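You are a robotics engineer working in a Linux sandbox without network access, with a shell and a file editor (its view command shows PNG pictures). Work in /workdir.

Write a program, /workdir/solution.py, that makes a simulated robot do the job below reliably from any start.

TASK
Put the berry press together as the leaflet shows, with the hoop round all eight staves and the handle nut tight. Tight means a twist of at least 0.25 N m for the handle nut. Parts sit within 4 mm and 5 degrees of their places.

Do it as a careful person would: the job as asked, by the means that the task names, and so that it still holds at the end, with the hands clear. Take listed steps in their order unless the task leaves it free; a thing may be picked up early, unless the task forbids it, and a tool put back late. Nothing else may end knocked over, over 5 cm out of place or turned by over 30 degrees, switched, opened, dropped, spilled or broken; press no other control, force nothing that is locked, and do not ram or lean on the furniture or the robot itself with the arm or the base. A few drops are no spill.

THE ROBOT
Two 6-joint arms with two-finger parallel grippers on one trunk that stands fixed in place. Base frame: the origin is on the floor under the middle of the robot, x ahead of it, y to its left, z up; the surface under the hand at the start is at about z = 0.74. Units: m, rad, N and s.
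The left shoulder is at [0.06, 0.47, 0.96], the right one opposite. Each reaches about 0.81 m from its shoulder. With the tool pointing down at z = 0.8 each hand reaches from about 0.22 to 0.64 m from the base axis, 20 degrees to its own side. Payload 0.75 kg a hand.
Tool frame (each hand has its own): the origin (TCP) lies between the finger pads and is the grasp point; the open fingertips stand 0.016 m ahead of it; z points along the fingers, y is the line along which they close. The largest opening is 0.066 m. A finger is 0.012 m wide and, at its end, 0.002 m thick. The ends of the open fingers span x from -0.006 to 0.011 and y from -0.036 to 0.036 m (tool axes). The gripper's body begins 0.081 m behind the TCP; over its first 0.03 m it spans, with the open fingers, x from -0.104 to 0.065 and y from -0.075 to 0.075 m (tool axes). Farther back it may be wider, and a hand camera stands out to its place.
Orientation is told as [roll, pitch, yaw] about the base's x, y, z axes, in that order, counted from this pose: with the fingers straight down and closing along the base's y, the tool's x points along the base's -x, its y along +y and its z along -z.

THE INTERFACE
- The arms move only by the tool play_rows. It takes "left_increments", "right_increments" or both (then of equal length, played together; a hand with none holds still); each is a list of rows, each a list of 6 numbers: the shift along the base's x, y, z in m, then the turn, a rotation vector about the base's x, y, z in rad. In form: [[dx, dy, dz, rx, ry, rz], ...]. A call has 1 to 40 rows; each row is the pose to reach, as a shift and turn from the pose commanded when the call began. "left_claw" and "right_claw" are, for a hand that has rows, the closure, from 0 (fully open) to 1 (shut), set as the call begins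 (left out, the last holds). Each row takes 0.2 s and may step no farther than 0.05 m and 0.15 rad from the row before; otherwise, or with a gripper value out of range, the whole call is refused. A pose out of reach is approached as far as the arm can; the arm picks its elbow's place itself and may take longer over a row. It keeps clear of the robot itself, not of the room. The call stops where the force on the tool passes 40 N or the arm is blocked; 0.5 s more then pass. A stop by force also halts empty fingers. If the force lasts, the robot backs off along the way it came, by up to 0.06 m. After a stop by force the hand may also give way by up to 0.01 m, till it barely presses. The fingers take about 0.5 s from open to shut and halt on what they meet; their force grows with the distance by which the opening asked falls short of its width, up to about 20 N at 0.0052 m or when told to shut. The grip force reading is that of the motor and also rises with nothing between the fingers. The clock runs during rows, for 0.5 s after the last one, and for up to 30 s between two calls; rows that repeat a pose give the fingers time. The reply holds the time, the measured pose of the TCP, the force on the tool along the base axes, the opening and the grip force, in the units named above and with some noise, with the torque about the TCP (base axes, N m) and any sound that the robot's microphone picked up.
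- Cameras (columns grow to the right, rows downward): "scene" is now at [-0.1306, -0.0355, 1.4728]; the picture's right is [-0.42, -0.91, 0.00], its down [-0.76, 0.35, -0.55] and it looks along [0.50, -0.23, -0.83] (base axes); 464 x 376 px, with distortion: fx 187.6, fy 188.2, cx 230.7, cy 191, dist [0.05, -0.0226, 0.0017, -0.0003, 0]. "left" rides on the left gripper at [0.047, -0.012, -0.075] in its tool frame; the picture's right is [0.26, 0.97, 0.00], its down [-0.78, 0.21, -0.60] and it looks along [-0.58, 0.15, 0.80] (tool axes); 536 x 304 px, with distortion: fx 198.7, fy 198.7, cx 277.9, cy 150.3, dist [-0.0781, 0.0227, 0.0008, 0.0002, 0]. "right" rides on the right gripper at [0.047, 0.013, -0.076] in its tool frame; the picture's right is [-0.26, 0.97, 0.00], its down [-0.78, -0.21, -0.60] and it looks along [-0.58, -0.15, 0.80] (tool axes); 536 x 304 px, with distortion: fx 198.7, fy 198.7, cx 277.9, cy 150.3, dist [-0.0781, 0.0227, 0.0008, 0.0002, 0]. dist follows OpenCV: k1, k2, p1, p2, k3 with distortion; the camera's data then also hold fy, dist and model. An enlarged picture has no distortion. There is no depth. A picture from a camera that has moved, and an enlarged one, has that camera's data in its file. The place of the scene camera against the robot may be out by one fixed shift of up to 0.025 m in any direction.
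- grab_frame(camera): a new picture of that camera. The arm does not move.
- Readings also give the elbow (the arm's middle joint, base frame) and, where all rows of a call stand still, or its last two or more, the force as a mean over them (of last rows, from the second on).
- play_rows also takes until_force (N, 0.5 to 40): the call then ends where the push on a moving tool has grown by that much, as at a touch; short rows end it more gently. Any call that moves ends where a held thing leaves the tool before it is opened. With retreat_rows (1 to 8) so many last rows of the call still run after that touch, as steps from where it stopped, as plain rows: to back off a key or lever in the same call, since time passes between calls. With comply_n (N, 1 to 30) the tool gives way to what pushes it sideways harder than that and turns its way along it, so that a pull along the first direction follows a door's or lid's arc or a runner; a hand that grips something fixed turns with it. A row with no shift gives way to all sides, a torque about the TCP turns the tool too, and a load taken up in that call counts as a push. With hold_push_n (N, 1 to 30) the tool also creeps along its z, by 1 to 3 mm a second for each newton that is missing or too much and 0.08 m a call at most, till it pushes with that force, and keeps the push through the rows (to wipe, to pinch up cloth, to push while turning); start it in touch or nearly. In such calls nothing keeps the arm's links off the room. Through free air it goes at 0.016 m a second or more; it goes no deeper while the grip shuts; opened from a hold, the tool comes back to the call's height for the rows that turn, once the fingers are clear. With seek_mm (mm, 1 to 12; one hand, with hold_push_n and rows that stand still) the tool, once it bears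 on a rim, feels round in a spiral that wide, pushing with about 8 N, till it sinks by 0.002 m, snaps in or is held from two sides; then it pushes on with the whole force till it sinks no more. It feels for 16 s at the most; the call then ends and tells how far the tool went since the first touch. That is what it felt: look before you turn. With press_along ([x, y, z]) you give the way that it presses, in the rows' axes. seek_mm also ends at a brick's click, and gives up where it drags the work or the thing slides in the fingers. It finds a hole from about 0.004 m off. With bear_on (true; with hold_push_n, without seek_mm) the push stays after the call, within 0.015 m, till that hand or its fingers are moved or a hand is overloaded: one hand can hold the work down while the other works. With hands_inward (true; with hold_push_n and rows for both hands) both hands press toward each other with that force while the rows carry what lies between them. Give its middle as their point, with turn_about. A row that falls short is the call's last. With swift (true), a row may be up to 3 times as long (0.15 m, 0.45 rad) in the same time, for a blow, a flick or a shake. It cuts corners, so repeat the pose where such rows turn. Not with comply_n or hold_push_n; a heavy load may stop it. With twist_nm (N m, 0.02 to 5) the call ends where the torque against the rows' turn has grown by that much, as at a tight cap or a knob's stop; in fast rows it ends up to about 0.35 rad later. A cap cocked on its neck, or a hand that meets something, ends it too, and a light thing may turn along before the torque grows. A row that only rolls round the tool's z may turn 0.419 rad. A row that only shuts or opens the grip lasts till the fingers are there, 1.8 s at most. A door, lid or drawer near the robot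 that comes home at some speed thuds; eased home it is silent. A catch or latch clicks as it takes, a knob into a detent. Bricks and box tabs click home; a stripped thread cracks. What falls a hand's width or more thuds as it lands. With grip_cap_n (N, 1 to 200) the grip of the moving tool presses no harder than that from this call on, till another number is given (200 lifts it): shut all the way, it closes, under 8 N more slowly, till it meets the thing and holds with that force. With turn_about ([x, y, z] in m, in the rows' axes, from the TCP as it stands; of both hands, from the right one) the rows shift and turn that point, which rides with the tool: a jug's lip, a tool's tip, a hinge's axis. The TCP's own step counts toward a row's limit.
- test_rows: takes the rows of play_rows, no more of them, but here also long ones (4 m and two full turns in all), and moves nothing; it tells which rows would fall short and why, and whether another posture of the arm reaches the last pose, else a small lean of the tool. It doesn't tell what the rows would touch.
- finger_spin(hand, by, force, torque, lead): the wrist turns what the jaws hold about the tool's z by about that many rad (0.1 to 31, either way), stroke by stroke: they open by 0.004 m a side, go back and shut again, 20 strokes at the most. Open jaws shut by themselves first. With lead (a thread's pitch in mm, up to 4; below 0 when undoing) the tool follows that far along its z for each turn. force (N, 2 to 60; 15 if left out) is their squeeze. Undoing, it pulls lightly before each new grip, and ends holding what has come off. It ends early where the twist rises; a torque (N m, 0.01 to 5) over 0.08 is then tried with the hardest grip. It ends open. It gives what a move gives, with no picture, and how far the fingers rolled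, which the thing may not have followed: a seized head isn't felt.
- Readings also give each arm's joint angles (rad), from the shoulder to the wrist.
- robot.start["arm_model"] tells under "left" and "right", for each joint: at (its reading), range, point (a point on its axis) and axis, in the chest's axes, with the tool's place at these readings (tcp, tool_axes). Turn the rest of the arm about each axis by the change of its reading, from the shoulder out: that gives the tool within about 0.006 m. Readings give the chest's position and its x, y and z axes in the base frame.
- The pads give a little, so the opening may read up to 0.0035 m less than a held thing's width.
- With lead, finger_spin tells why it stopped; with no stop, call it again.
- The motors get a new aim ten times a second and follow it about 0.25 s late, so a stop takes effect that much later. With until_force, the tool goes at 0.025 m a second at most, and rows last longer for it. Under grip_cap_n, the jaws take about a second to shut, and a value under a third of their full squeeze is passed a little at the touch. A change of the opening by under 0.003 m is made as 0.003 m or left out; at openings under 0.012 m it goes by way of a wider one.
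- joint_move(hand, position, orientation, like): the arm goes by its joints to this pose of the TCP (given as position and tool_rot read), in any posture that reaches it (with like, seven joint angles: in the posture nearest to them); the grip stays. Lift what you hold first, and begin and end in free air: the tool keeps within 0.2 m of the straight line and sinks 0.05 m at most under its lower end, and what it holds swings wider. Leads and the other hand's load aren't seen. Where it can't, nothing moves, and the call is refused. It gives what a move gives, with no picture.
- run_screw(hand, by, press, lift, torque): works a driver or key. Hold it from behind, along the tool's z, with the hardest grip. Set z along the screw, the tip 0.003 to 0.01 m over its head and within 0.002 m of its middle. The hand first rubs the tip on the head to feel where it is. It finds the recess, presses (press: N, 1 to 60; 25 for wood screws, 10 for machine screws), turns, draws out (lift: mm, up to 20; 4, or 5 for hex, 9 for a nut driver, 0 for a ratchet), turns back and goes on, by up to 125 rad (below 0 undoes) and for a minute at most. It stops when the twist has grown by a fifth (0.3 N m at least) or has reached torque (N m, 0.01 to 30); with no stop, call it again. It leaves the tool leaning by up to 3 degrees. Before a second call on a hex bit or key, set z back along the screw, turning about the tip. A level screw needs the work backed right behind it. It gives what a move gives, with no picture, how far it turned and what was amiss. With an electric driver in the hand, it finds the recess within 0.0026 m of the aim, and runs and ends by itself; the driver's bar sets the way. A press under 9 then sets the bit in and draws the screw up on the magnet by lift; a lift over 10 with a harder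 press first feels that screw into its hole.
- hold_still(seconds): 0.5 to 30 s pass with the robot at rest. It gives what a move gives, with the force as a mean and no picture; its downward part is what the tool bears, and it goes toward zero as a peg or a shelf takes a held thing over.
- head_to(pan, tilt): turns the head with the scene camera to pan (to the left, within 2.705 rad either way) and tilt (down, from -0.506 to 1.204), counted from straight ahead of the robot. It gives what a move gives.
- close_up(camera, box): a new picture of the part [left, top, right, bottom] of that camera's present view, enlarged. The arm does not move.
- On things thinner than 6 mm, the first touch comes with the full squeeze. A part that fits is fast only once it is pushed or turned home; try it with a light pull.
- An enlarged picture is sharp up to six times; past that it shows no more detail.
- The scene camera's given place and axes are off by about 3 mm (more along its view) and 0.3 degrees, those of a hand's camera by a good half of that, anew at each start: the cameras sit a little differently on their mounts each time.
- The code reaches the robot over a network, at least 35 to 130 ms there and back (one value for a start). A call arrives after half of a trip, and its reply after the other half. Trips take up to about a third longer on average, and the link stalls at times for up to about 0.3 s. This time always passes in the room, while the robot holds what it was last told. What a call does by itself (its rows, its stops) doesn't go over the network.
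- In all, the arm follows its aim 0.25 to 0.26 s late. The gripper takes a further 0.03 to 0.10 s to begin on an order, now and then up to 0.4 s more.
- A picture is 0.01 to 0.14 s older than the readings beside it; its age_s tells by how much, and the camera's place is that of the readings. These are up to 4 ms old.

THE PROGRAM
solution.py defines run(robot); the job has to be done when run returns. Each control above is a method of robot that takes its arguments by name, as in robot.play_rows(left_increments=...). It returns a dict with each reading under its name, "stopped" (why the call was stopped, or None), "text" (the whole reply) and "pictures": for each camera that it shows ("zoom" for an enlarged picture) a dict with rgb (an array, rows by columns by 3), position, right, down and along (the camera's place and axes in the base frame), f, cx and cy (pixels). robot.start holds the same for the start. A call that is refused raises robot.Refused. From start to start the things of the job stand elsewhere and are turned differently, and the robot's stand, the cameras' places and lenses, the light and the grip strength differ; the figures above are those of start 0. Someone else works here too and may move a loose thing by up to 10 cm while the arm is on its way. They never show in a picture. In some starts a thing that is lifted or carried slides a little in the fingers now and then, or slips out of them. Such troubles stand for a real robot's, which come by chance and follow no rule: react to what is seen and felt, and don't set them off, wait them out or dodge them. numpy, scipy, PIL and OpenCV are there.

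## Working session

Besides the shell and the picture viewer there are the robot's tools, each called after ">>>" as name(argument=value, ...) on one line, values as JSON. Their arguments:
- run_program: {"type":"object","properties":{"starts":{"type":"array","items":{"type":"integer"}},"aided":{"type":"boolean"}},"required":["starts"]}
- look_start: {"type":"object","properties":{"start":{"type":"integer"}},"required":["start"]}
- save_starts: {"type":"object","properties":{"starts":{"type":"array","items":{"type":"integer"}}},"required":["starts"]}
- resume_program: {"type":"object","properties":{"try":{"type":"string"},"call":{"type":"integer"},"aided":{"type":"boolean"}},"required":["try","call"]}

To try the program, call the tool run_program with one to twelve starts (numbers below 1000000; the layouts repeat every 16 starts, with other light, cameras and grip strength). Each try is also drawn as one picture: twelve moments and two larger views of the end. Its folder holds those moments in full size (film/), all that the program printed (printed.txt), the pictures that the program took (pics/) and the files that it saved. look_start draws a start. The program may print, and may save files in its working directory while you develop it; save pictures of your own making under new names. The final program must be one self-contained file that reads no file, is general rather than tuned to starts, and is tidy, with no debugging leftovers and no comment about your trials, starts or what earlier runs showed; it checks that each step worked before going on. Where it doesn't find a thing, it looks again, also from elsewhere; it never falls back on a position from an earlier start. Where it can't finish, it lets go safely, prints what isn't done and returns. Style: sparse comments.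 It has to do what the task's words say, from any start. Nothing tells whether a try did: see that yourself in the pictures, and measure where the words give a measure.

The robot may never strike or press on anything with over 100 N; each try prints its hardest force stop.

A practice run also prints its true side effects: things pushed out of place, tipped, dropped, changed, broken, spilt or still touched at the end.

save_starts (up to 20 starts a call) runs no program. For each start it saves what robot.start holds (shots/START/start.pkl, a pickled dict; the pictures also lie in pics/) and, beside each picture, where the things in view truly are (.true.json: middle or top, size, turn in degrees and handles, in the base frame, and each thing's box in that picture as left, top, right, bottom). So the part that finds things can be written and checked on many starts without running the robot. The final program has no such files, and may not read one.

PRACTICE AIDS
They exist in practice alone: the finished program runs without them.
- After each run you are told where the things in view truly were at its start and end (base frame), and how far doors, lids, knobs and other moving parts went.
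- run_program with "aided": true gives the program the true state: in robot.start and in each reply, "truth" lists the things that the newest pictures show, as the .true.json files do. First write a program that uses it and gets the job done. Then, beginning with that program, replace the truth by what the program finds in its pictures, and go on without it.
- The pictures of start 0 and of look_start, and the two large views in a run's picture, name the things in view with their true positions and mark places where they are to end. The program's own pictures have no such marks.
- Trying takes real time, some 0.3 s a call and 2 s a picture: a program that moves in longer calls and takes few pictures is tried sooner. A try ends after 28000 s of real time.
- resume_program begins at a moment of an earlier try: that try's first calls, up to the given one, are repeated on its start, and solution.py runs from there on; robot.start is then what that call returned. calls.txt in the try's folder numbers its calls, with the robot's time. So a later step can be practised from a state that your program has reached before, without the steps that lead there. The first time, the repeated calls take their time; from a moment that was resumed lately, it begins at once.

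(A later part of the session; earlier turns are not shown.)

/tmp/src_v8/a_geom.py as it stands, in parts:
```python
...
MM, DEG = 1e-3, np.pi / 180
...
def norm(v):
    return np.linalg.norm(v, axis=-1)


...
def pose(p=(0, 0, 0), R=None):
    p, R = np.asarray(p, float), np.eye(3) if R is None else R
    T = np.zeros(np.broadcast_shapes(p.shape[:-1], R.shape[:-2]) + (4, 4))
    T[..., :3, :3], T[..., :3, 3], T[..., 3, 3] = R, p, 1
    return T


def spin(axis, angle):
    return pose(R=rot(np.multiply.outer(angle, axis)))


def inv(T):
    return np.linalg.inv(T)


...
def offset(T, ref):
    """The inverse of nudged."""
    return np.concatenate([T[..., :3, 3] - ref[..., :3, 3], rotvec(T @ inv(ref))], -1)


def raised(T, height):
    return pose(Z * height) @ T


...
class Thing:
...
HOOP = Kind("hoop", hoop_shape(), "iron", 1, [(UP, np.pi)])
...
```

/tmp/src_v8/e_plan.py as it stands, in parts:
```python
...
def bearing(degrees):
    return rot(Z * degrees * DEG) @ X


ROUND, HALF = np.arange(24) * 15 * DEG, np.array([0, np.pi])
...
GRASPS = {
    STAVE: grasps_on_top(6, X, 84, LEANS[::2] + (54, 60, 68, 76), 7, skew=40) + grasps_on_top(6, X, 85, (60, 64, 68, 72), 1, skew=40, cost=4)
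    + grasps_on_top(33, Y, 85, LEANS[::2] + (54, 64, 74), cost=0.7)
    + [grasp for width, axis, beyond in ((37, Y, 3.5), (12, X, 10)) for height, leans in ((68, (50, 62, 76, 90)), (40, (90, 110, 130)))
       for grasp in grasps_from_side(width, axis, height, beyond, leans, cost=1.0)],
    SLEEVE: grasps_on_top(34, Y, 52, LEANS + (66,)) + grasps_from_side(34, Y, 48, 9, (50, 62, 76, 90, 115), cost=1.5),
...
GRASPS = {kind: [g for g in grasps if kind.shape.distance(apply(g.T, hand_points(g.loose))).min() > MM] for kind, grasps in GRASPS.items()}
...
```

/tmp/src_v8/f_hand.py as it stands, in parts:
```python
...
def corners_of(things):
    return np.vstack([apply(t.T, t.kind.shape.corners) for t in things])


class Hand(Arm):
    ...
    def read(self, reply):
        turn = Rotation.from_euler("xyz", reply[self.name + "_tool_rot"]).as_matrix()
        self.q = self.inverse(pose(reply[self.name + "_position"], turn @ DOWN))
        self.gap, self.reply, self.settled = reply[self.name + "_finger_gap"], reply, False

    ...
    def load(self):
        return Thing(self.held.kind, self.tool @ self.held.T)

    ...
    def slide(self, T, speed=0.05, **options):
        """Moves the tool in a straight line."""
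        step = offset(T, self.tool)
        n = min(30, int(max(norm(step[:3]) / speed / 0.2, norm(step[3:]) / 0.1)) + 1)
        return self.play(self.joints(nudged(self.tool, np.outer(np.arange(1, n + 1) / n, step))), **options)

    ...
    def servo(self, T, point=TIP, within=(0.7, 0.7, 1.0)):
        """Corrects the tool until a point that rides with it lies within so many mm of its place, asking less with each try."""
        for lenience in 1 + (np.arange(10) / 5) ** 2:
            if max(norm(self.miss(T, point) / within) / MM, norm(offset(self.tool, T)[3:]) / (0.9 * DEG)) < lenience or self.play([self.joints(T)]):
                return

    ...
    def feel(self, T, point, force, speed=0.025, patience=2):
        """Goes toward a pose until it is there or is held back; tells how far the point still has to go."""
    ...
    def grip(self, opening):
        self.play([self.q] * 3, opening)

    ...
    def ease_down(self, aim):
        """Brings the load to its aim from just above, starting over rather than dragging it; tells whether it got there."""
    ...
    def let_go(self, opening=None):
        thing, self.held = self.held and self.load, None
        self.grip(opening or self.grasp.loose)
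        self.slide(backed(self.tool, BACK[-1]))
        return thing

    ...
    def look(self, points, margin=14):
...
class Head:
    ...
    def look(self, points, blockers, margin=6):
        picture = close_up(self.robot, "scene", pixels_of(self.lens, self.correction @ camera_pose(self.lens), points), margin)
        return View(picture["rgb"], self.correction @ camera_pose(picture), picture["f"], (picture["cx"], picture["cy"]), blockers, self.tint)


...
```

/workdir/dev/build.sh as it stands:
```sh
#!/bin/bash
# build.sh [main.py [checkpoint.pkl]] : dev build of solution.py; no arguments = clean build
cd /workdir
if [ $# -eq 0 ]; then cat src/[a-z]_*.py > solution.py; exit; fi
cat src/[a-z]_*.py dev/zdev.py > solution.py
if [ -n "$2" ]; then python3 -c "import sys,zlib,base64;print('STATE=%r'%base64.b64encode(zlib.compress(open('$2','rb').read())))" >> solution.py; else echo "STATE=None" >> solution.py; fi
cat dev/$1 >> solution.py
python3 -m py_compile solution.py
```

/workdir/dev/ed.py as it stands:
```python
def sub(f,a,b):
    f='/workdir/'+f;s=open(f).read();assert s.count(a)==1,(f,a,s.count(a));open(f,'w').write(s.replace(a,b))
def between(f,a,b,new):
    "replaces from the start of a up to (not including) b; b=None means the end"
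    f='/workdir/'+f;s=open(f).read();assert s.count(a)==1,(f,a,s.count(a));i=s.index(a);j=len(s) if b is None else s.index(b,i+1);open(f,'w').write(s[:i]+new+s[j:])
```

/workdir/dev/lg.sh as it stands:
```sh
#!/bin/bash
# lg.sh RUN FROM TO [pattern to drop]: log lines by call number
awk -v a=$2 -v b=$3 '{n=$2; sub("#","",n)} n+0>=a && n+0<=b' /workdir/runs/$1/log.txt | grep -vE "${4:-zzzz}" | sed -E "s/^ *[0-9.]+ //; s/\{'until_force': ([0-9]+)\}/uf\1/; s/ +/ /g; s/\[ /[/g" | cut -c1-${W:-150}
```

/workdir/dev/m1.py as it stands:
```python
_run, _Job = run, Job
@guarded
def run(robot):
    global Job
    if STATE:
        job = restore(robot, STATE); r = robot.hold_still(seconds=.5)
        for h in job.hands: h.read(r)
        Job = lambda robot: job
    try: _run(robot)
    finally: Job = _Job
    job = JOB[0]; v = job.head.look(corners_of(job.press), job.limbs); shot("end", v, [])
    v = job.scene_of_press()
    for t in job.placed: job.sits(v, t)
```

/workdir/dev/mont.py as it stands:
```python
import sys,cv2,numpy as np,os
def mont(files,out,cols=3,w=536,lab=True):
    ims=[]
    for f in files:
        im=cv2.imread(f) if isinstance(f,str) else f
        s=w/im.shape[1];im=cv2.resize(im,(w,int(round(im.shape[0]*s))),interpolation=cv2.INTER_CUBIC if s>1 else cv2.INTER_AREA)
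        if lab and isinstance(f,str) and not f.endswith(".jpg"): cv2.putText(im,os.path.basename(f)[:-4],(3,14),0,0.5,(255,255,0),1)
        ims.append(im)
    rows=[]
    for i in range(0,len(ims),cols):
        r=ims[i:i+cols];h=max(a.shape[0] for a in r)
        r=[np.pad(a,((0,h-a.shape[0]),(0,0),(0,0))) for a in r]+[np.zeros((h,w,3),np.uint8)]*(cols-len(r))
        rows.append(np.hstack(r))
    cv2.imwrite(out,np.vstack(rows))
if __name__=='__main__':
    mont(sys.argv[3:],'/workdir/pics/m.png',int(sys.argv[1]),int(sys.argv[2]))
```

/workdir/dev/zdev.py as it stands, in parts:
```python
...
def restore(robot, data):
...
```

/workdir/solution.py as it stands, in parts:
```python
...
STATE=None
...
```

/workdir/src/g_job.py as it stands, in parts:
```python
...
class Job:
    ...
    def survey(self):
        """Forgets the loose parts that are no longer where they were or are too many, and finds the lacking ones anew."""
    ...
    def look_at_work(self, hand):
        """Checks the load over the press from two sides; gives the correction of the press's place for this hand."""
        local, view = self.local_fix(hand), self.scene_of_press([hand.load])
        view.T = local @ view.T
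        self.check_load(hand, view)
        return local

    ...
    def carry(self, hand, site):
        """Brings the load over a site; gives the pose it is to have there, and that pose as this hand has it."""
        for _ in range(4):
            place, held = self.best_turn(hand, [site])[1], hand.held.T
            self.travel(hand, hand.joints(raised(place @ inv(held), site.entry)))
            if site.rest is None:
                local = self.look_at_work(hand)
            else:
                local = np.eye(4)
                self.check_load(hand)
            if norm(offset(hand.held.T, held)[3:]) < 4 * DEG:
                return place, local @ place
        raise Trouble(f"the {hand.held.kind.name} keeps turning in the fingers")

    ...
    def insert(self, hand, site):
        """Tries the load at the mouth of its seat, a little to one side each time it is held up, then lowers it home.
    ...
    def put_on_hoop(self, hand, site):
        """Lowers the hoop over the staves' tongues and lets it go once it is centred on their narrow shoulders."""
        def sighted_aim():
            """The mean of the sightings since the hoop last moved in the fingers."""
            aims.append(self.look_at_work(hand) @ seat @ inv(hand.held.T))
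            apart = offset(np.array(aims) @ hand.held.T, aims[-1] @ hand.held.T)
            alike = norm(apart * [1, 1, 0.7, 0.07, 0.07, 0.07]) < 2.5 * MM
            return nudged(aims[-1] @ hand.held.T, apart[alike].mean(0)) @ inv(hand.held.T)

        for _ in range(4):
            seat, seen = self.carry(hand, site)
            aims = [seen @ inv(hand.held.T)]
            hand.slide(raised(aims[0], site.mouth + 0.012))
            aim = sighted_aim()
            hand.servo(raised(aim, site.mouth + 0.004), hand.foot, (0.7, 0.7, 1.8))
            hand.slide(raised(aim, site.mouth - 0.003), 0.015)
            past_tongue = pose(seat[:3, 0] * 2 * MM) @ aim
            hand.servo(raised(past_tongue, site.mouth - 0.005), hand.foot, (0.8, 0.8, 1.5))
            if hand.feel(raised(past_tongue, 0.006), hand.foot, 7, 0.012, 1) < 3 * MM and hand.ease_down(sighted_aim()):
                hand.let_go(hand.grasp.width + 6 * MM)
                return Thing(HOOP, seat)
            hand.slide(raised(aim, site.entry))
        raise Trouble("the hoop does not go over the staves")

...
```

```bash
cd /workdir; cat > dev/m12.py <<'E'
HELD = np.array([[0.008841, 0.970599, 0.240541, 0.0008], [0.998985, 0.002052, -0.044997, -0.079193], [-0.044168, 0.240695, -0.969595, 0.029338], [0.0, 0.0, 0.0, 1.0]])
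TRIALS = [(3, 0, 0), (3, 1.5, 67), (3, 1.5, -67), (3, 2, 67), (3, 2, -67), (3, 2, 0), (3, 2.5, 67), (3, 2.5, -67), (3, 3, 67), (3, 3, -67), (3, 3.5, 67)]
DEEPER, HEIGHT = 0, 0.8
def hoop_truth(job):
    job.head.look(corners_of(job.press), job.limbs)
    h = [t for t in TRUTH[0] if "hoop" in t["name"]][0]
    return (np.array(h["centre"]) - [.495, -.150, .864]) / MM, h["yaw"], h["tilt"]
@guarded
def run(robot):
    r = robot.hold_still(seconds=.5)
    job = restore(robot, STATE)
    for h in job.hands: h.read(r)
    hand = job.hands[1]; job.loose = [t for t in job.loose if t.kind is not HOOP]
    H0 = pose(HELD[:3, 3], Rotation.from_matrix(HELD[:3, :3]).as_matrix())
    hand.held, hand.grasp = Thing(HOOP, H0.copy()), GRASPS[HOOP][0]
    seat = next(s for k, s in job.steps if k is HOOP)[0].T
    seat = min(seat @ spin(Z, HALF), key=lambda T: norm(offset(T, hand.load.T)[3:]))
    for yaw, d, phi in TRIALS:
        job.look_at_work(hand); local = job.look_at_work(hand)
        goal = local @ seat @ pose(bearing(phi) * d * MM) @ spin(Z, yaw * DEG)
        aim = goal @ inv(hand.held.T)
        ok = hand.ease_down(raised(aim, (HEIGHT - 0.8) * MM))
        miss = (hand.load.T - local @ seat)[:3, 3] / MM; before = hoop_truth(job); T = hand.tool
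        hand.held = None; hand.grip(hand.grasp.width + 6 * MM); after = hoop_truth(job)
        print((yaw, d, phi), ok, "est", miss, "true", *before, "jump", offset(hand.tool, T)[:3] / MM, "after", *after)
        if after[0][2] < -3: break
        now = local @ pose(after[0] * [1, 1, 0] * MM) @ seat @ spin(Z, ((after[1] + 90 + 90) % 180 - 90) * DEG)
        H = raised(now @ inv(H0), -DEEPER * MM)
        hand.servo(H, within=(1, 1, 0.8)); hand.grip(0)
        hand.held = Thing(HOOP, inv(hand.tool) @ now); hand.held.T[1, 3] = H0[1, 3]
        hand.slide(raised(hand.tool, 0.008)); hand.servo(raised(local @ seat @ inv(hand.held.T), 0.006), hand.foot, (1, 1, 1.5))
E
dev/build.sh m12.py runs/039_start92/ck0552.pkl
```

```text
(no output)
```

>>> resume_program(try="039_start92", call=588, aided=true)

```text
start 92: the program ran to its end; ended at 912 s after 240 calls; force stops 0; side effects: none; picture: runs/040_start92/film.png
truly, at the start (base frame, m): screw sleeve middle [0.359, -0.213, 0.775], turned -94.0 degrees; oak pressing disc middle [0.359, -0.313, 0.754], turned 102.0 degrees; spacer block middle [0.398, 0.031, 0.749], turned 108.0 degrees; spacer block middle [0.354, 0.176, 0.749], turned 167.0 degrees; thrust head middle [0.385, -0.458, 0.748], turned -84.0 degrees; brass ring middle [0.377, -0.548, 0.744], turned -98.0 degrees; basket stave middle [0.59, -0.027, 0.79], turned -179.0 degrees; basket stave middle [0.689, 0.228, 0.79], turned 102.0 degrees; basket stave middle [0.308, -0.157, 0.79], turned 75.0 degrees; basket stave middle [0.31, 0.098, 0.79], turned -29.0 degrees; basket stave middle [0.398, -0.11, 0.79], turned -24.0 degrees; basket stave middle [0.462, -0.032, 0.79], turned 71.0 degrees; basket stave middle [0.437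, 0.205, 0.79], turned 176.0 degrees; basket stave middle [0.659, -0.148, 0.79], turned -36.0 degrees; iron hoop middle [0.575, -0.397, 0.748], turned -124.0 degrees; handle nut middle [0.344, -0.071, 0.752], turned 76.0 degrees
truly, at the end (base frame, m): screw sleeve middle [0.494, -0.151, 0.811], turned 161.0 degrees; oak pressing disc middle [0.359, -0.313, 0.754], turned 102.0 degrees; spacer block middle [0.398, 0.031, 0.749], turned 108.0 degrees; spacer block middle [0.354, 0.176, 0.749], turned 167.0 degrees; thrust head middle [0.385, -0.458, 0.748], turned -84.0 degrees; brass ring middle [0.377, -0.548, 0.744], turned -98.0 degrees; basket stave middle [0.456, -0.112, 0.826], turned 135.0 degrees; basket stave middle [0.495, -0.205, 0.826], turned -90.0 degrees; basket stave middle [0.55, -0.15, 0.826], turned -180.0 degrees; basket stave middle [0.44, -0.15, 0.826], turned 0.0 degrees; basket stave middle [0.533, -0.189, 0.826], turned -45.0 degrees; basket stave middle [0.495, -0.095, 0.826], turned 90.0 degrees; basket stave middle [0.534, -0.111, 0.826], turned -135.0 degrees; basket stave middle [0.456, -0.188, 0.826], turned 45.0 degrees; iron hoop middle [0.495, -0.149, 0.817], turned -90.0 degrees; handle nut middle [0.344, -0.071, 0.752], turned 76.0 degrees
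(3, 0, 0) True est [-0.   0.7  0.3] true [0. 1. 0.] -87.0 0 jump [ 2.4 -1.1  1.6] after [0. 1. 0.] -87.0 0
(3, 1.5, 67) True est [ 1.3 -0.4  0.9] true [2. 0. 0.] -87.0 0 jump [1.9 0.3 1.8] after [1. 0. 0.] -87.0 0
(3, 1.5, -67) True est [-1.2 -0.2  1.3] true [-1. -1.  0.] -87.0 0 jump [ 1.1 -0.8  0.2] after [-1. -1.  0.] -87.0 0
(3, 2, 67) True est [ 1.5 -1.2  0.6] true [ 1. -2.  0.] -87.0 0 jump [ 1.1  0.1 -0.1] after [ 1. -2.  0.] -87.0 0
(3, 2, -67) True est [-2.3 -1.3  0.4] true [-2. -1.  0.] -87.0 0 jump [1.1 0.5 0.6] after [  0.   1. -47.] -90.0 4
```

```bash
cd /workdir; sed -i 's/^TRIALS = .*/TRIALS = [(0, 0, 0), (0, 1, 67), (0, 1, -67), (0, 1.5, 67), (0, 1.5, -67), (0, 1.5, 0), (0, 2, 67), (0, 2, -67), (0, 2, 0), (0, 2.5, 67), (0, 2.5, -67)]/' dev/m12.py; dev/build.sh m12.py runs/039_start92/ck0552.pkl
```

```text
(no output)
```

>>> resume_program(try="039_start92", call=588, aided=true)

```text
start 92: the program ran to its end; ended at 829 s after 128 calls; force stops 0; side effects: none; picture: runs/041_start92/film.png
truly, at the start (base frame, m): screw sleeve middle [0.359, -0.213, 0.775], turned -94.0 degrees; oak pressing disc middle [0.359, -0.313, 0.754], turned 102.0 degrees; spacer block middle [0.398, 0.031, 0.749], turned 108.0 degrees; spacer block middle [0.354, 0.176, 0.749], turned 167.0 degrees; thrust head middle [0.385, -0.458, 0.748], turned -84.0 degrees; brass ring middle [0.377, -0.548, 0.744], turned -98.0 degrees; basket stave middle [0.59, -0.027, 0.79], turned -179.0 degrees; basket stave middle [0.689, 0.228, 0.79], turned 102.0 degrees; basket stave middle [0.308, -0.157, 0.79], turned 75.0 degrees; basket stave middle [0.31, 0.098, 0.79], turned -29.0 degrees; basket stave middle [0.398, -0.11, 0.79], turned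 -24.0 degrees; basket stave middle [0.462, -0.032, 0.79], turned 71.0 degrees; basket stave middle [0.437, 0.205, 0.79], turned 176.0 degrees; basket stave middle [0.659, -0.148, 0.79], turned -36.0 degrees; iron hoop middle [0.575, -0.397, 0.748], turned -124.0 degrees; handle nut middle [0.344, -0.071, 0.752], turned 76.0 degrees
truly, at the end (base frame, m): screw sleeve middle [0.494, -0.151, 0.811], turned 161.0 degrees; oak pressing disc middle [0.359, -0.313, 0.754], turned 102.0 degrees; spacer block middle [0.398, 0.031, 0.749], turned 108.0 degrees; spacer block middle [0.354, 0.176, 0.749], turned 167.0 degrees; thrust head middle [0.385, -0.458, 0.748], turned -84.0 degrees; brass ring middle [0.377, -0.548, 0.744], turned -98.0 degrees; basket stave middle [0.456, -0.111, 0.826], turned 135.0 degrees; basket stave middle [0.495, -0.205, 0.826], turned -90.0 degrees; basket stave middle [0.55, -0.15, 0.826], turned -180.0 degrees; basket stave middle [0.44, -0.15, 0.826], turned 0.0 degrees; basket stave middle [0.534, -0.189, 0.826], turned -45.0 degrees; basket stave middle [0.495, -0.095, 0.826], turned 90.0 degrees; basket stave middle [0.534, -0.112, 0.826], turned -135.0 degrees; basket stave middle [0.457, -0.189, 0.826], turned 45.0 degrees; iron hoop middle [0.496, -0.15, 0.818], turned -90.0 degrees; handle nut middle [0.344, -0.071, 0.752], turned 76.0 degrees
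(0, 0, 0) True est [-0.5  0.5  0.4] true [-1.  1.  0.] -90.0 0 jump [ 0.5 -1.5 -0. ] after [-1.  1.  0.] -90.0 0
(0, 1, 67) True est [ 0.6 -1.4  1.7] true [ 1. -2.  1.] -91.0 1 jump [0.6 0.6 0.4] after [ 1. -2.  0.] -91.0 0
(0, 1, -67) True est [-1.2 -0.3  1.2] true [-2. -1.  0.] -90.0 0 jump [ 0.7 -1.4  0.1] after [  1.   0. -46.] -90.0 4
```

```bash
cd /workdir
sed -i 's/^TRIALS = .*/TRIALS = [(-3, 0, 0), (-3, 1.5, 67), (-3, 1.5, -67), (-3, 2, 180), (-3, 2, 67), (-3, 2, -67), (-3, 2, 0), (-3, 2.5, 67), (-3, 2.5, -67)]/; s/^DEEPER, HEIGHT = .*/DEEPER, HEIGHT = 6, 0.8/' dev/m12.py; dev/build.sh m12.py runs/039_start92/ck0552.pkl
```

```text
(no output)
```

>>> resume_program(try="039_start92", call=588, aided=true)

```text
start 92: the program ran to its end; ended at 781 s after 56 calls; force stops 0; side effects: berry stave is still touched; picture: runs/042_start92/film.png
truly, at the start (base frame, m): screw sleeve middle [0.359, -0.213, 0.775], turned -94.0 degrees; oak pressing disc middle [0.359, -0.313, 0.754], turned 102.0 degrees; spacer block middle [0.398, 0.031, 0.749], turned 108.0 degrees; spacer block middle [0.354, 0.176, 0.749], turned 167.0 degrees; thrust head middle [0.385, -0.458, 0.748], turned -84.0 degrees; brass ring middle [0.377, -0.548, 0.744], turned -98.0 degrees; basket stave middle [0.59, -0.027, 0.79], turned -179.0 degrees; basket stave middle [0.689, 0.228, 0.79], turned 102.0 degrees; basket stave middle [0.308, -0.157, 0.79], turned 75.0 degrees; basket stave middle [0.31, 0.098, 0.79], turned -29.0 degrees; basket stave middle [0.398, -0.11, 0.79], turned -24.0 degrees; basket stave middle [0.462, -0.032, 0.79], turned 71.0 degrees; basket stave middle [0.437, 0.205, 0.79], turned 176.0 degrees; basket stave middle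 [0.659, -0.148, 0.79], turned -36.0 degrees; iron hoop middle [0.575, -0.397, 0.748], turned -124.0 degrees; handle nut middle [0.344, -0.071, 0.752], turned 76.0 degrees
truly, at the end (base frame, m): screw sleeve middle [0.494, -0.151, 0.811], turned 161.0 degrees; oak pressing disc middle [0.359, -0.313, 0.754], turned 102.0 degrees; spacer block middle [0.398, 0.031, 0.749], turned 108.0 degrees; spacer block middle [0.354, 0.176, 0.749], turned 167.0 degrees; thrust head middle [0.385, -0.458, 0.748], turned -84.0 degrees; brass ring middle [0.377, -0.548, 0.744], turned -98.0 degrees; basket stave middle [0.456, -0.111, 0.826], turned 135.0 degrees; basket stave middle [0.496, -0.204, 0.826], turned -90.0 degrees; basket stave middle [0.55, -0.15, 0.826], turned -180.0 degrees; basket stave middle [0.44, -0.151, 0.826], turned 0.0 degrees; basket stave middle [0.534, -0.188, 0.826], turned -45.0 degrees; basket stave middle [0.495, -0.095, 0.826], turned 90.0 degrees; basket stave middle [0.534, -0.111, 0.826], turned -135.0 degrees; basket stave middle [0.456, -0.189, 0.826], turned 45.0 degrees; iron hoop middle [0.495, -0.15, 0.816], turned -90.0 degrees; handle nut middle [0.344, -0.071, 0.752], turned 76.0 degrees
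(-3, 0, 0) True est [-0.3  0.2  0.3] true [-1.  0.  1.] -93.0 1 jump [ 0.8 -0.9  0.3] after [0. 0. 0.] -93.0 0
(-3, 1.5, 67) True est [ 1.7 -0.6  1.6] true [2. 0. 1.] -93.0 0 jump [-0.  -1.1 -0.4] after [  0.   0. -48.] -90.0 2
```

```bash
cd /workdir; cat > /tmp/e2.py <<'E'
import sys; sys.path.insert(0,'/workdir/dev')
from ed import *
between('src/f_hand.py','    def ease_down(self, aim):','    def let_go(','''    def ease_down(self, aim):
        """Sets the load on its seat from just above, starting over rather than dragging it; tells whether it got there."""
        for lenience in 1 + (np.arange(26) / 22) ** 2:
            self.servo(raised(aim, 4.5 * MM), self.foot, (0.7, 0.7, 1.5))
            for height, enough in ((1.5, 0.3), (0, 0.4), (-0.6, 0.9), (-1, 1.8)):
                self.slide(raised(aim, height * MM))
                miss = self.miss(aim, self.foot) / MM
                if miss[2] < 2.5 and norm(miss[:2]) > 0.7 * lenience:
                    break
                if miss[2] < enough:
                    return True
        return False

''')
E
python3 /tmp/e2.py; sed -i 's/^TRIALS = .*/TRIALS = [(-3, 0, 0), (-3, 1.8, 76), (-3, 2.1, -76), (-3, 2.2, 76), (-3, 2.6, 76), (-3, 3, 76)]/' dev/m12.py; dev/build.sh m12.py runs/039_start92/ck0552.pkl
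```

```text
(no output)
```

>>> resume_program(try="039_start92", call=588, aided=true)

```text
start 92: the program ran to its end; ended at 923 s after 251 calls; force stops 0; side effects: berry stave is still touched; picture: runs/043_start92/film.png
truly, at the start (base frame, m): screw sleeve middle [0.359, -0.213, 0.775], turned -94.0 degrees; oak pressing disc middle [0.359, -0.313, 0.754], turned 102.0 degrees; spacer block middle [0.398, 0.031, 0.749], turned 108.0 degrees; spacer block middle [0.354, 0.176, 0.749], turned 167.0 degrees; thrust head middle [0.385, -0.458, 0.748], turned -84.0 degrees; brass ring middle [0.377, -0.548, 0.744], turned -98.0 degrees; basket stave middle [0.59, -0.027, 0.79], turned -179.0 degrees; basket stave middle [0.689, 0.228, 0.79], turned 102.0 degrees; basket stave middle [0.308, -0.157, 0.79], turned 75.0 degrees; basket stave middle [0.31, 0.098, 0.79], turned -29.0 degrees; basket stave middle [0.398, -0.11, 0.79], turned -24.0 degrees; basket stave middle [0.462, -0.032, 0.79], turned 71.0 degrees; basket stave middle [0.437, 0.205, 0.79], turned 176.0 degrees; basket stave middle [0.659, -0.148, 0.79], turned -36.0 degrees; iron hoop middle [0.575, -0.397, 0.748], turned -124.0 degrees; handle nut middle [0.344, -0.071, 0.752], turned 76.0 degrees
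truly, at the end (base frame, m): screw sleeve middle [0.494, -0.151, 0.811], turned 161.0 degrees; oak pressing disc middle [0.359, -0.313, 0.754], turned 102.0 degrees; spacer block middle [0.398, 0.031, 0.749], turned 108.0 degrees; spacer block middle [0.354, 0.176, 0.749], turned 167.0 degrees; thrust head middle [0.385, -0.458, 0.748], turned -84.0 degrees; brass ring middle [0.377, -0.548, 0.744], turned -98.0 degrees; basket stave middle [0.456, -0.112, 0.826], turned 135.0 degrees; basket stave middle [0.495, -0.204, 0.826], turned -90.0 degrees; basket stave middle [0.55, -0.15, 0.826], turned -180.0 degrees; basket stave middle [0.44, -0.15, 0.826], turned 0.0 degrees; basket stave middle [0.534, -0.188, 0.826], turned -45.0 degrees; basket stave middle [0.495, -0.095, 0.826], turned 90.0 degrees; basket stave middle [0.534, -0.111, 0.826], turned -135.0 degrees; basket stave middle [0.456, -0.189, 0.826], turned 45.0 degrees; iron hoop middle [0.495, -0.149, 0.818], turned -90.0 degrees; handle nut middle [0.344, -0.071, 0.752], turned 76.0 degrees
(-3, 0, 0) True est [0.2 0.1 0.2] true [0. 0. 1.] -93.0 0 jump [ 0.5 -2.3 -0.3] after [0. 0. 0.] -93.0 0
(-3, 1.8, 76) True est [2.  0.4 1.3] true [2. 0. 2.] -93.0 0 jump [ 1.1 -1.2  0.6] after [3. 0. 0.] -93.0 0
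(-3, 2.1, -76) True est [-1.6 -0.9  0. ] true [-2. -1.  0.] -93.0 0 jump [ 1.  -1.4  0.3] after [-2. -1.  0.] -93.0 0
(-3, 2.2, 76) True est [ 2.3 -0.8  0.8] true [ 1. -1.  0.] -92.0 2 jump [ 0.1 -0.6  1.1] after [  0.   1. -46.] -90.0 5
```

```bash
cd /workdir; cat > /tmp/e3.py <<'E'
import sys; sys.path.insert(0,'/workdir/dev')
from ed import *
f='src/g_job.py'
sub(f,'''        """Lowers the hoop over the staves' tongues and lets it go once it is centred on their narrow shoulders."""
''','''        """Lowers the hoop over the staves' tongues and lets it go once it is centred on their narrow shoulders.

        It is turned a little at the last, so that its sides cross the shoulders' corners and have more to rest on."""
''')
sub(f,'''            if hand.feel(raised(past_tongue, 0.006), hand.foot, 7, 0.012, 1) < 3 * MM and hand.ease_down(sighted_aim()):
                hand.let_go(hand.grasp.width + 6 * MM)
                return Thing(HOOP, seat)
''','''            if hand.feel(raised(past_tongue, 0.006), hand.foot, 7, 0.012, 1) < 3 * MM:
                if hand.ease_down(sighted_aim() @ hand.held.T @ askew @ inv(hand.held.T)):
                    hand.let_go(hand.grasp.width + 6 * MM)
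                    return Thing(HOOP, seat @ askew)
''')
sub(f,'''        for _ in range(4):
            seat, seen = self.carry(hand, site)
            aims =''','''        askew = spin(Z, 3 * DEG)
        for _ in range(4):
            seat, seen = self.carry(hand, site)
            aims =''')
E
python3 /tmp/e3.py; W=130 dev/lg.sh 039_start91 190 355 | grep -E "feel|lower|load|TROUBLE|placed" | head -50
```

```text
#197 load sup 0.84 seen 112 [-0.4 -0.4 0.2] [0.3 -0.1 -0.1] truth [-1.2 0.6 -0.4]
#203 load sup 0.80 seen 200 [-1. 1.1 1.5] [-0.5 -0.4 0.4] truth [0.8 0.3 -1. ]
#208 feel left 10.5 [-0.5 0.4 10.5]
#214 load sup 0.83 seen 201 [-0.5 0. 0.8] [0.1 -0.2 0.1] truth [1.1 0.2 -1. ]
#220 feel left 5.7 [-0.9 0.4 5.7]
#226 load sup 0.81 seen 203 [-2.4 -0.1 1.4] [0.2 -1. -0. ] truth [1.5 -0.1 -0.4]
#239 feel left 9.4 [-1.7 0.7 9.4]
#245 load sup 0.81 seen 204 [-0.5 -0.4 0. ] [0.3 -0.3 -0. ] truth [1.6 0.3 -0.3]
#252 feel left -2.2 [-3.4 1.8 -2.1]
#257 feel left 11.9 [-0.3 -1.5 13. ]
#257 lower [-0.3 -1.5 9. ]
#258 feel left -12.8 [3.2 -2.5 13.2]
#264 load sup 0.79 seen 177 [0.4 -0.4 0.3] [0.2 -0. -0.1] truth [1.3 0.5 -0.7]
#272 feel left 12.5 [1.4 -2.1 12.5]
#278 load sup 0.83 seen 204 [1.6 -0.3 -1.1] [0.1 0.6 -0.1] truth [0.6 0.2 -1.3]
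#289 feel left 13.1 [0.2 -0.3 13.2]
#295 load sup 0.86 seen 198 [1.8 1.3 -1.5] [-0.8 1.2 0.3] truth [1.1 -0.1 -1.1]
#301 feel left 13.8 [-2.7 -0.1 13.9]
#307 load sup 0.84 seen 198 [1.5 0.3 -1.7] [-0.4 1.1 -0.1] truth [1.1 0.5 -1.3]
#312 feel left 11.9 [2.6 -2. 11.9]
#318 load sup 0.81 seen 195 [2.1 0.2 -2. ] [-0.1 1.5 0.1] truth [1.2 0. -1. ]
#325 feel left 15.1 [1.7 -1.2 15.1]
#331 load sup 0.82 seen 192 [1.8 -0.5 -1.6] [0.2 1.3 -0.1] truth [1. -0.1 -0.8]
#342 feel left 2.8 [-0.4 -1.7 2.7]
#349 feel left 7.6 [2.2 -3.5 6.9]
#349 lower [2.2 -3.5 2.9]
#351 load sup 0.79 seen 92 [-0.1 0.1 -0.4] [0.1 0.2 0.2] truth [1.6 -0.8 -0.2]
#355 placed stave truth [0.5 0.3 -0.5]
```

```bash
cd /workdir; W=140 dev/lg.sh 039_start91 198 222 | head -36; python3 dev/mont.py 3 520 runs/039_start91/v0203_load.jpg runs/039_start91/v0203_loadscene.jpg runs/039_start91/v0201_press.jpg; for d in runs/03[469]_start*; do echo -n "$(basename $d):"; awk '/PICK stave/{n=0;s=1} /PICK (hoop|sleeve|press|spacer|thrust|brass|handle)/{s=0} s&&/press\(scene\)/{n++} s&&/placed stave/{printf "%d ",n}' $d/log.txt; echo; done | paste - - -
```

```text
#198 play r 2 mFalse err [-1.6 -0.2 0.3] [-0.2 -0.1 0.3] q 1.65 1.87 F [6.4 -0.4 5.7] gap 14.0 
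#199 play l 13 mFalse err [0.5 -3.8 -1.3] [-0.5 0.9 -0.8] q 0.88 0.82 F [-10.2 9.9 0. ] gap 5.1 
#201 press sup 0.92 seen 155 [-0.3 0.3 -0.8] [0.1 0.2 -0.1]
#202 press(scene) sup 0.86 seen 623 [0.3 0.1 -0.3] [-0.1 -0. 0.1]
#203 load sup 0.80 seen 200 [-1. 1.1 1.5] [-0.5 -0.4 0.4] truth [0.8 0.3 -1. ]
#204 play l 2 err [-0.4 1.3 -4.1] [0.4 0.1 -0.2] q 0.94 0.78 F [12.9 -13.3 0.1] gap 5.1 
#205 play l 1 err [0.5 0.3 -1.4] [-0.3 0.1 0.5] q 0.94 0.77 F [12.7 -11.7 -0.4] gap 5.1 
#206 play l 1 p err [0.5 0.5 0.3] [-0.1 -0.2 0.2] q 0.95 0.76 F [5.3 -5. 1.8] gap 5.1 
#207 play l 5 u6 p err [-0.6 0.4 9.6] [-0.2 -0. 0. ] q 0.96 0.75 F [-6.3 5.8 -1.5] gap 5.1 STOP
#208 play l 1 p err [-0.4 0.2 4. ] [0.2 0.2 -0.2] q 0.94 0.77 F [-12.4 11.5 0.2] gap 5.1 
#208 feel left 10.5 [-0.5 0.4 10.5]
#209 play l 3 err [1.1 1.8 -5.1] [0.8 0.4 0.1] q 0.89 0.84 F [1.6 -0.8 -6.3] gap 5.1 
#210 play l 2 mFalse err [1.3 -2. 3.3] [-0.1 -0.4 -0.1] q 0.89 0.82 F [15. -14.6 -1.3] gap 5.1 
#212 press sup 0.88 seen 155 [-0.1 0.4 -0.5] [0.1 0.2 -0.1]
#213 press(scene) sup 0.86 seen 646 [0.4 0.1 -0.3] [-0.1 -0. 0.1]
#214 load sup 0.83 seen 201 [-0.5 0. 0.8] [0.1 -0.2 0.1] truth [1.1 0.2 -1. ]
#215 play l 2 err [-1.1 -0.7 0.9] [-0.2 0.1 0.2] q 0.95 0.78 F [11.9 -12.6 -0.9] gap 5.1 
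#216 play l 1 err [-0.3 0.9 -1.3] [-0.3 -0.1 0. ] q 0.97 0.76 F [6.1 -7.2 0.4] gap 5.1 
#217 play l 1 p err [0.2 0.1 7.3] [-0.3 0.1 -0. ] q 0.95 0.77 F [-13.4 11.6 -1.2] gap 5.1 
#218 play l 8 u6 p err [-0.8 0.7 3.1] [0.1 -0.3 -0. ] q 0.98 0.73 F [-3.4 3. -2.4] gap 5.1 STOP
#219 play l 2 u6 p err [-1.4 0.7 6.8] [0.3 0.1 -0. ] q 0.97 0.76 F [-8. 7.8 -0.9] gap 5.1 STOP
#220 play l 1 p err [-0.2 0.6 1.8] [-0.2 0.4 0.3] q 0.97 0.75 F [-10.3 9.4 -0.2] gap 5.1 
#220 feel left 5.7 [-0.9 0.4 5.7]
#221 play l 3 err [1.8 -1.2 3.2] [-0.5 0.3 0. ] q 0.90 0.83 F [2.9 -2.8 -5.5] gap 5.1 
#222 play l 2 mFalse err [-0.9 -1.5 3.3] [-0. 0.1 -0.2] q 0.90 0.83 F [8.9 -7.4 -1.7] gap 5.1 
034_start48:2 1 1 1 1 1 1 1 	034_start49:1 1 1 1 1 1 2 1 	034_start51:1 1 1 1 1 1 1 2 
034_start53:1 1 1 1 1 1 1 1 	034_start60:1 1 3 1 1 1 1 1 	034_start61:1 1 1 1 1 1 1 1 
034_start62:5 1 2 1 3 5 1 1 	036_start66:1 1 1 2 1 2 2 1 	036_start68:8 2 1 1 1 1 1 1 
036_start70:	036_start71:2 1 1 1 2 1 1 1 	036_start73:1 1 1 1 1 1 1 1 
036_start74:1 3 1 1 1 1 3 2 	036_start75:1 2 2 1 5 3 1 1 	036_start79:1 1 1 1 1 1 1 1 
039_start80:2 1 1 2 1 1 1 1 	039_start83:3 1 1 1 1 1 1 1 	039_start85:1 1 1 1 1 4 1 1 
039_start86:1 2 1 1 2 1 1 1 	039_start91:1 10 1 1 2 1 2 	039_start92:1 1 2 1 2 3 1 1 
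039_start93:1 1 1 1 1 1 1 1 	039_start94:1 1 1 1 4 1 9 3 	
```

View /workdir/pics/m.png

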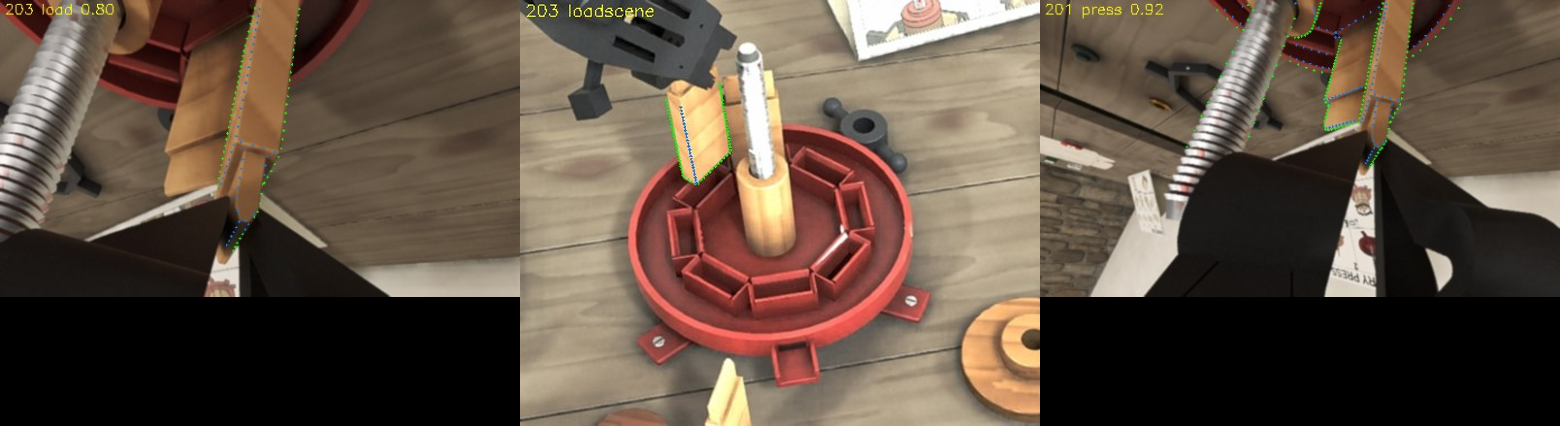

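```bash
cd /workdir; rm -rf /tmp/src_v9; cp -r src /tmp/src_v9
export OMP_NUM_THREADS=1 OPENBLAS_NUM_THREADS=1; dev/build.sh m1.py && echo built
```

```text
built
```

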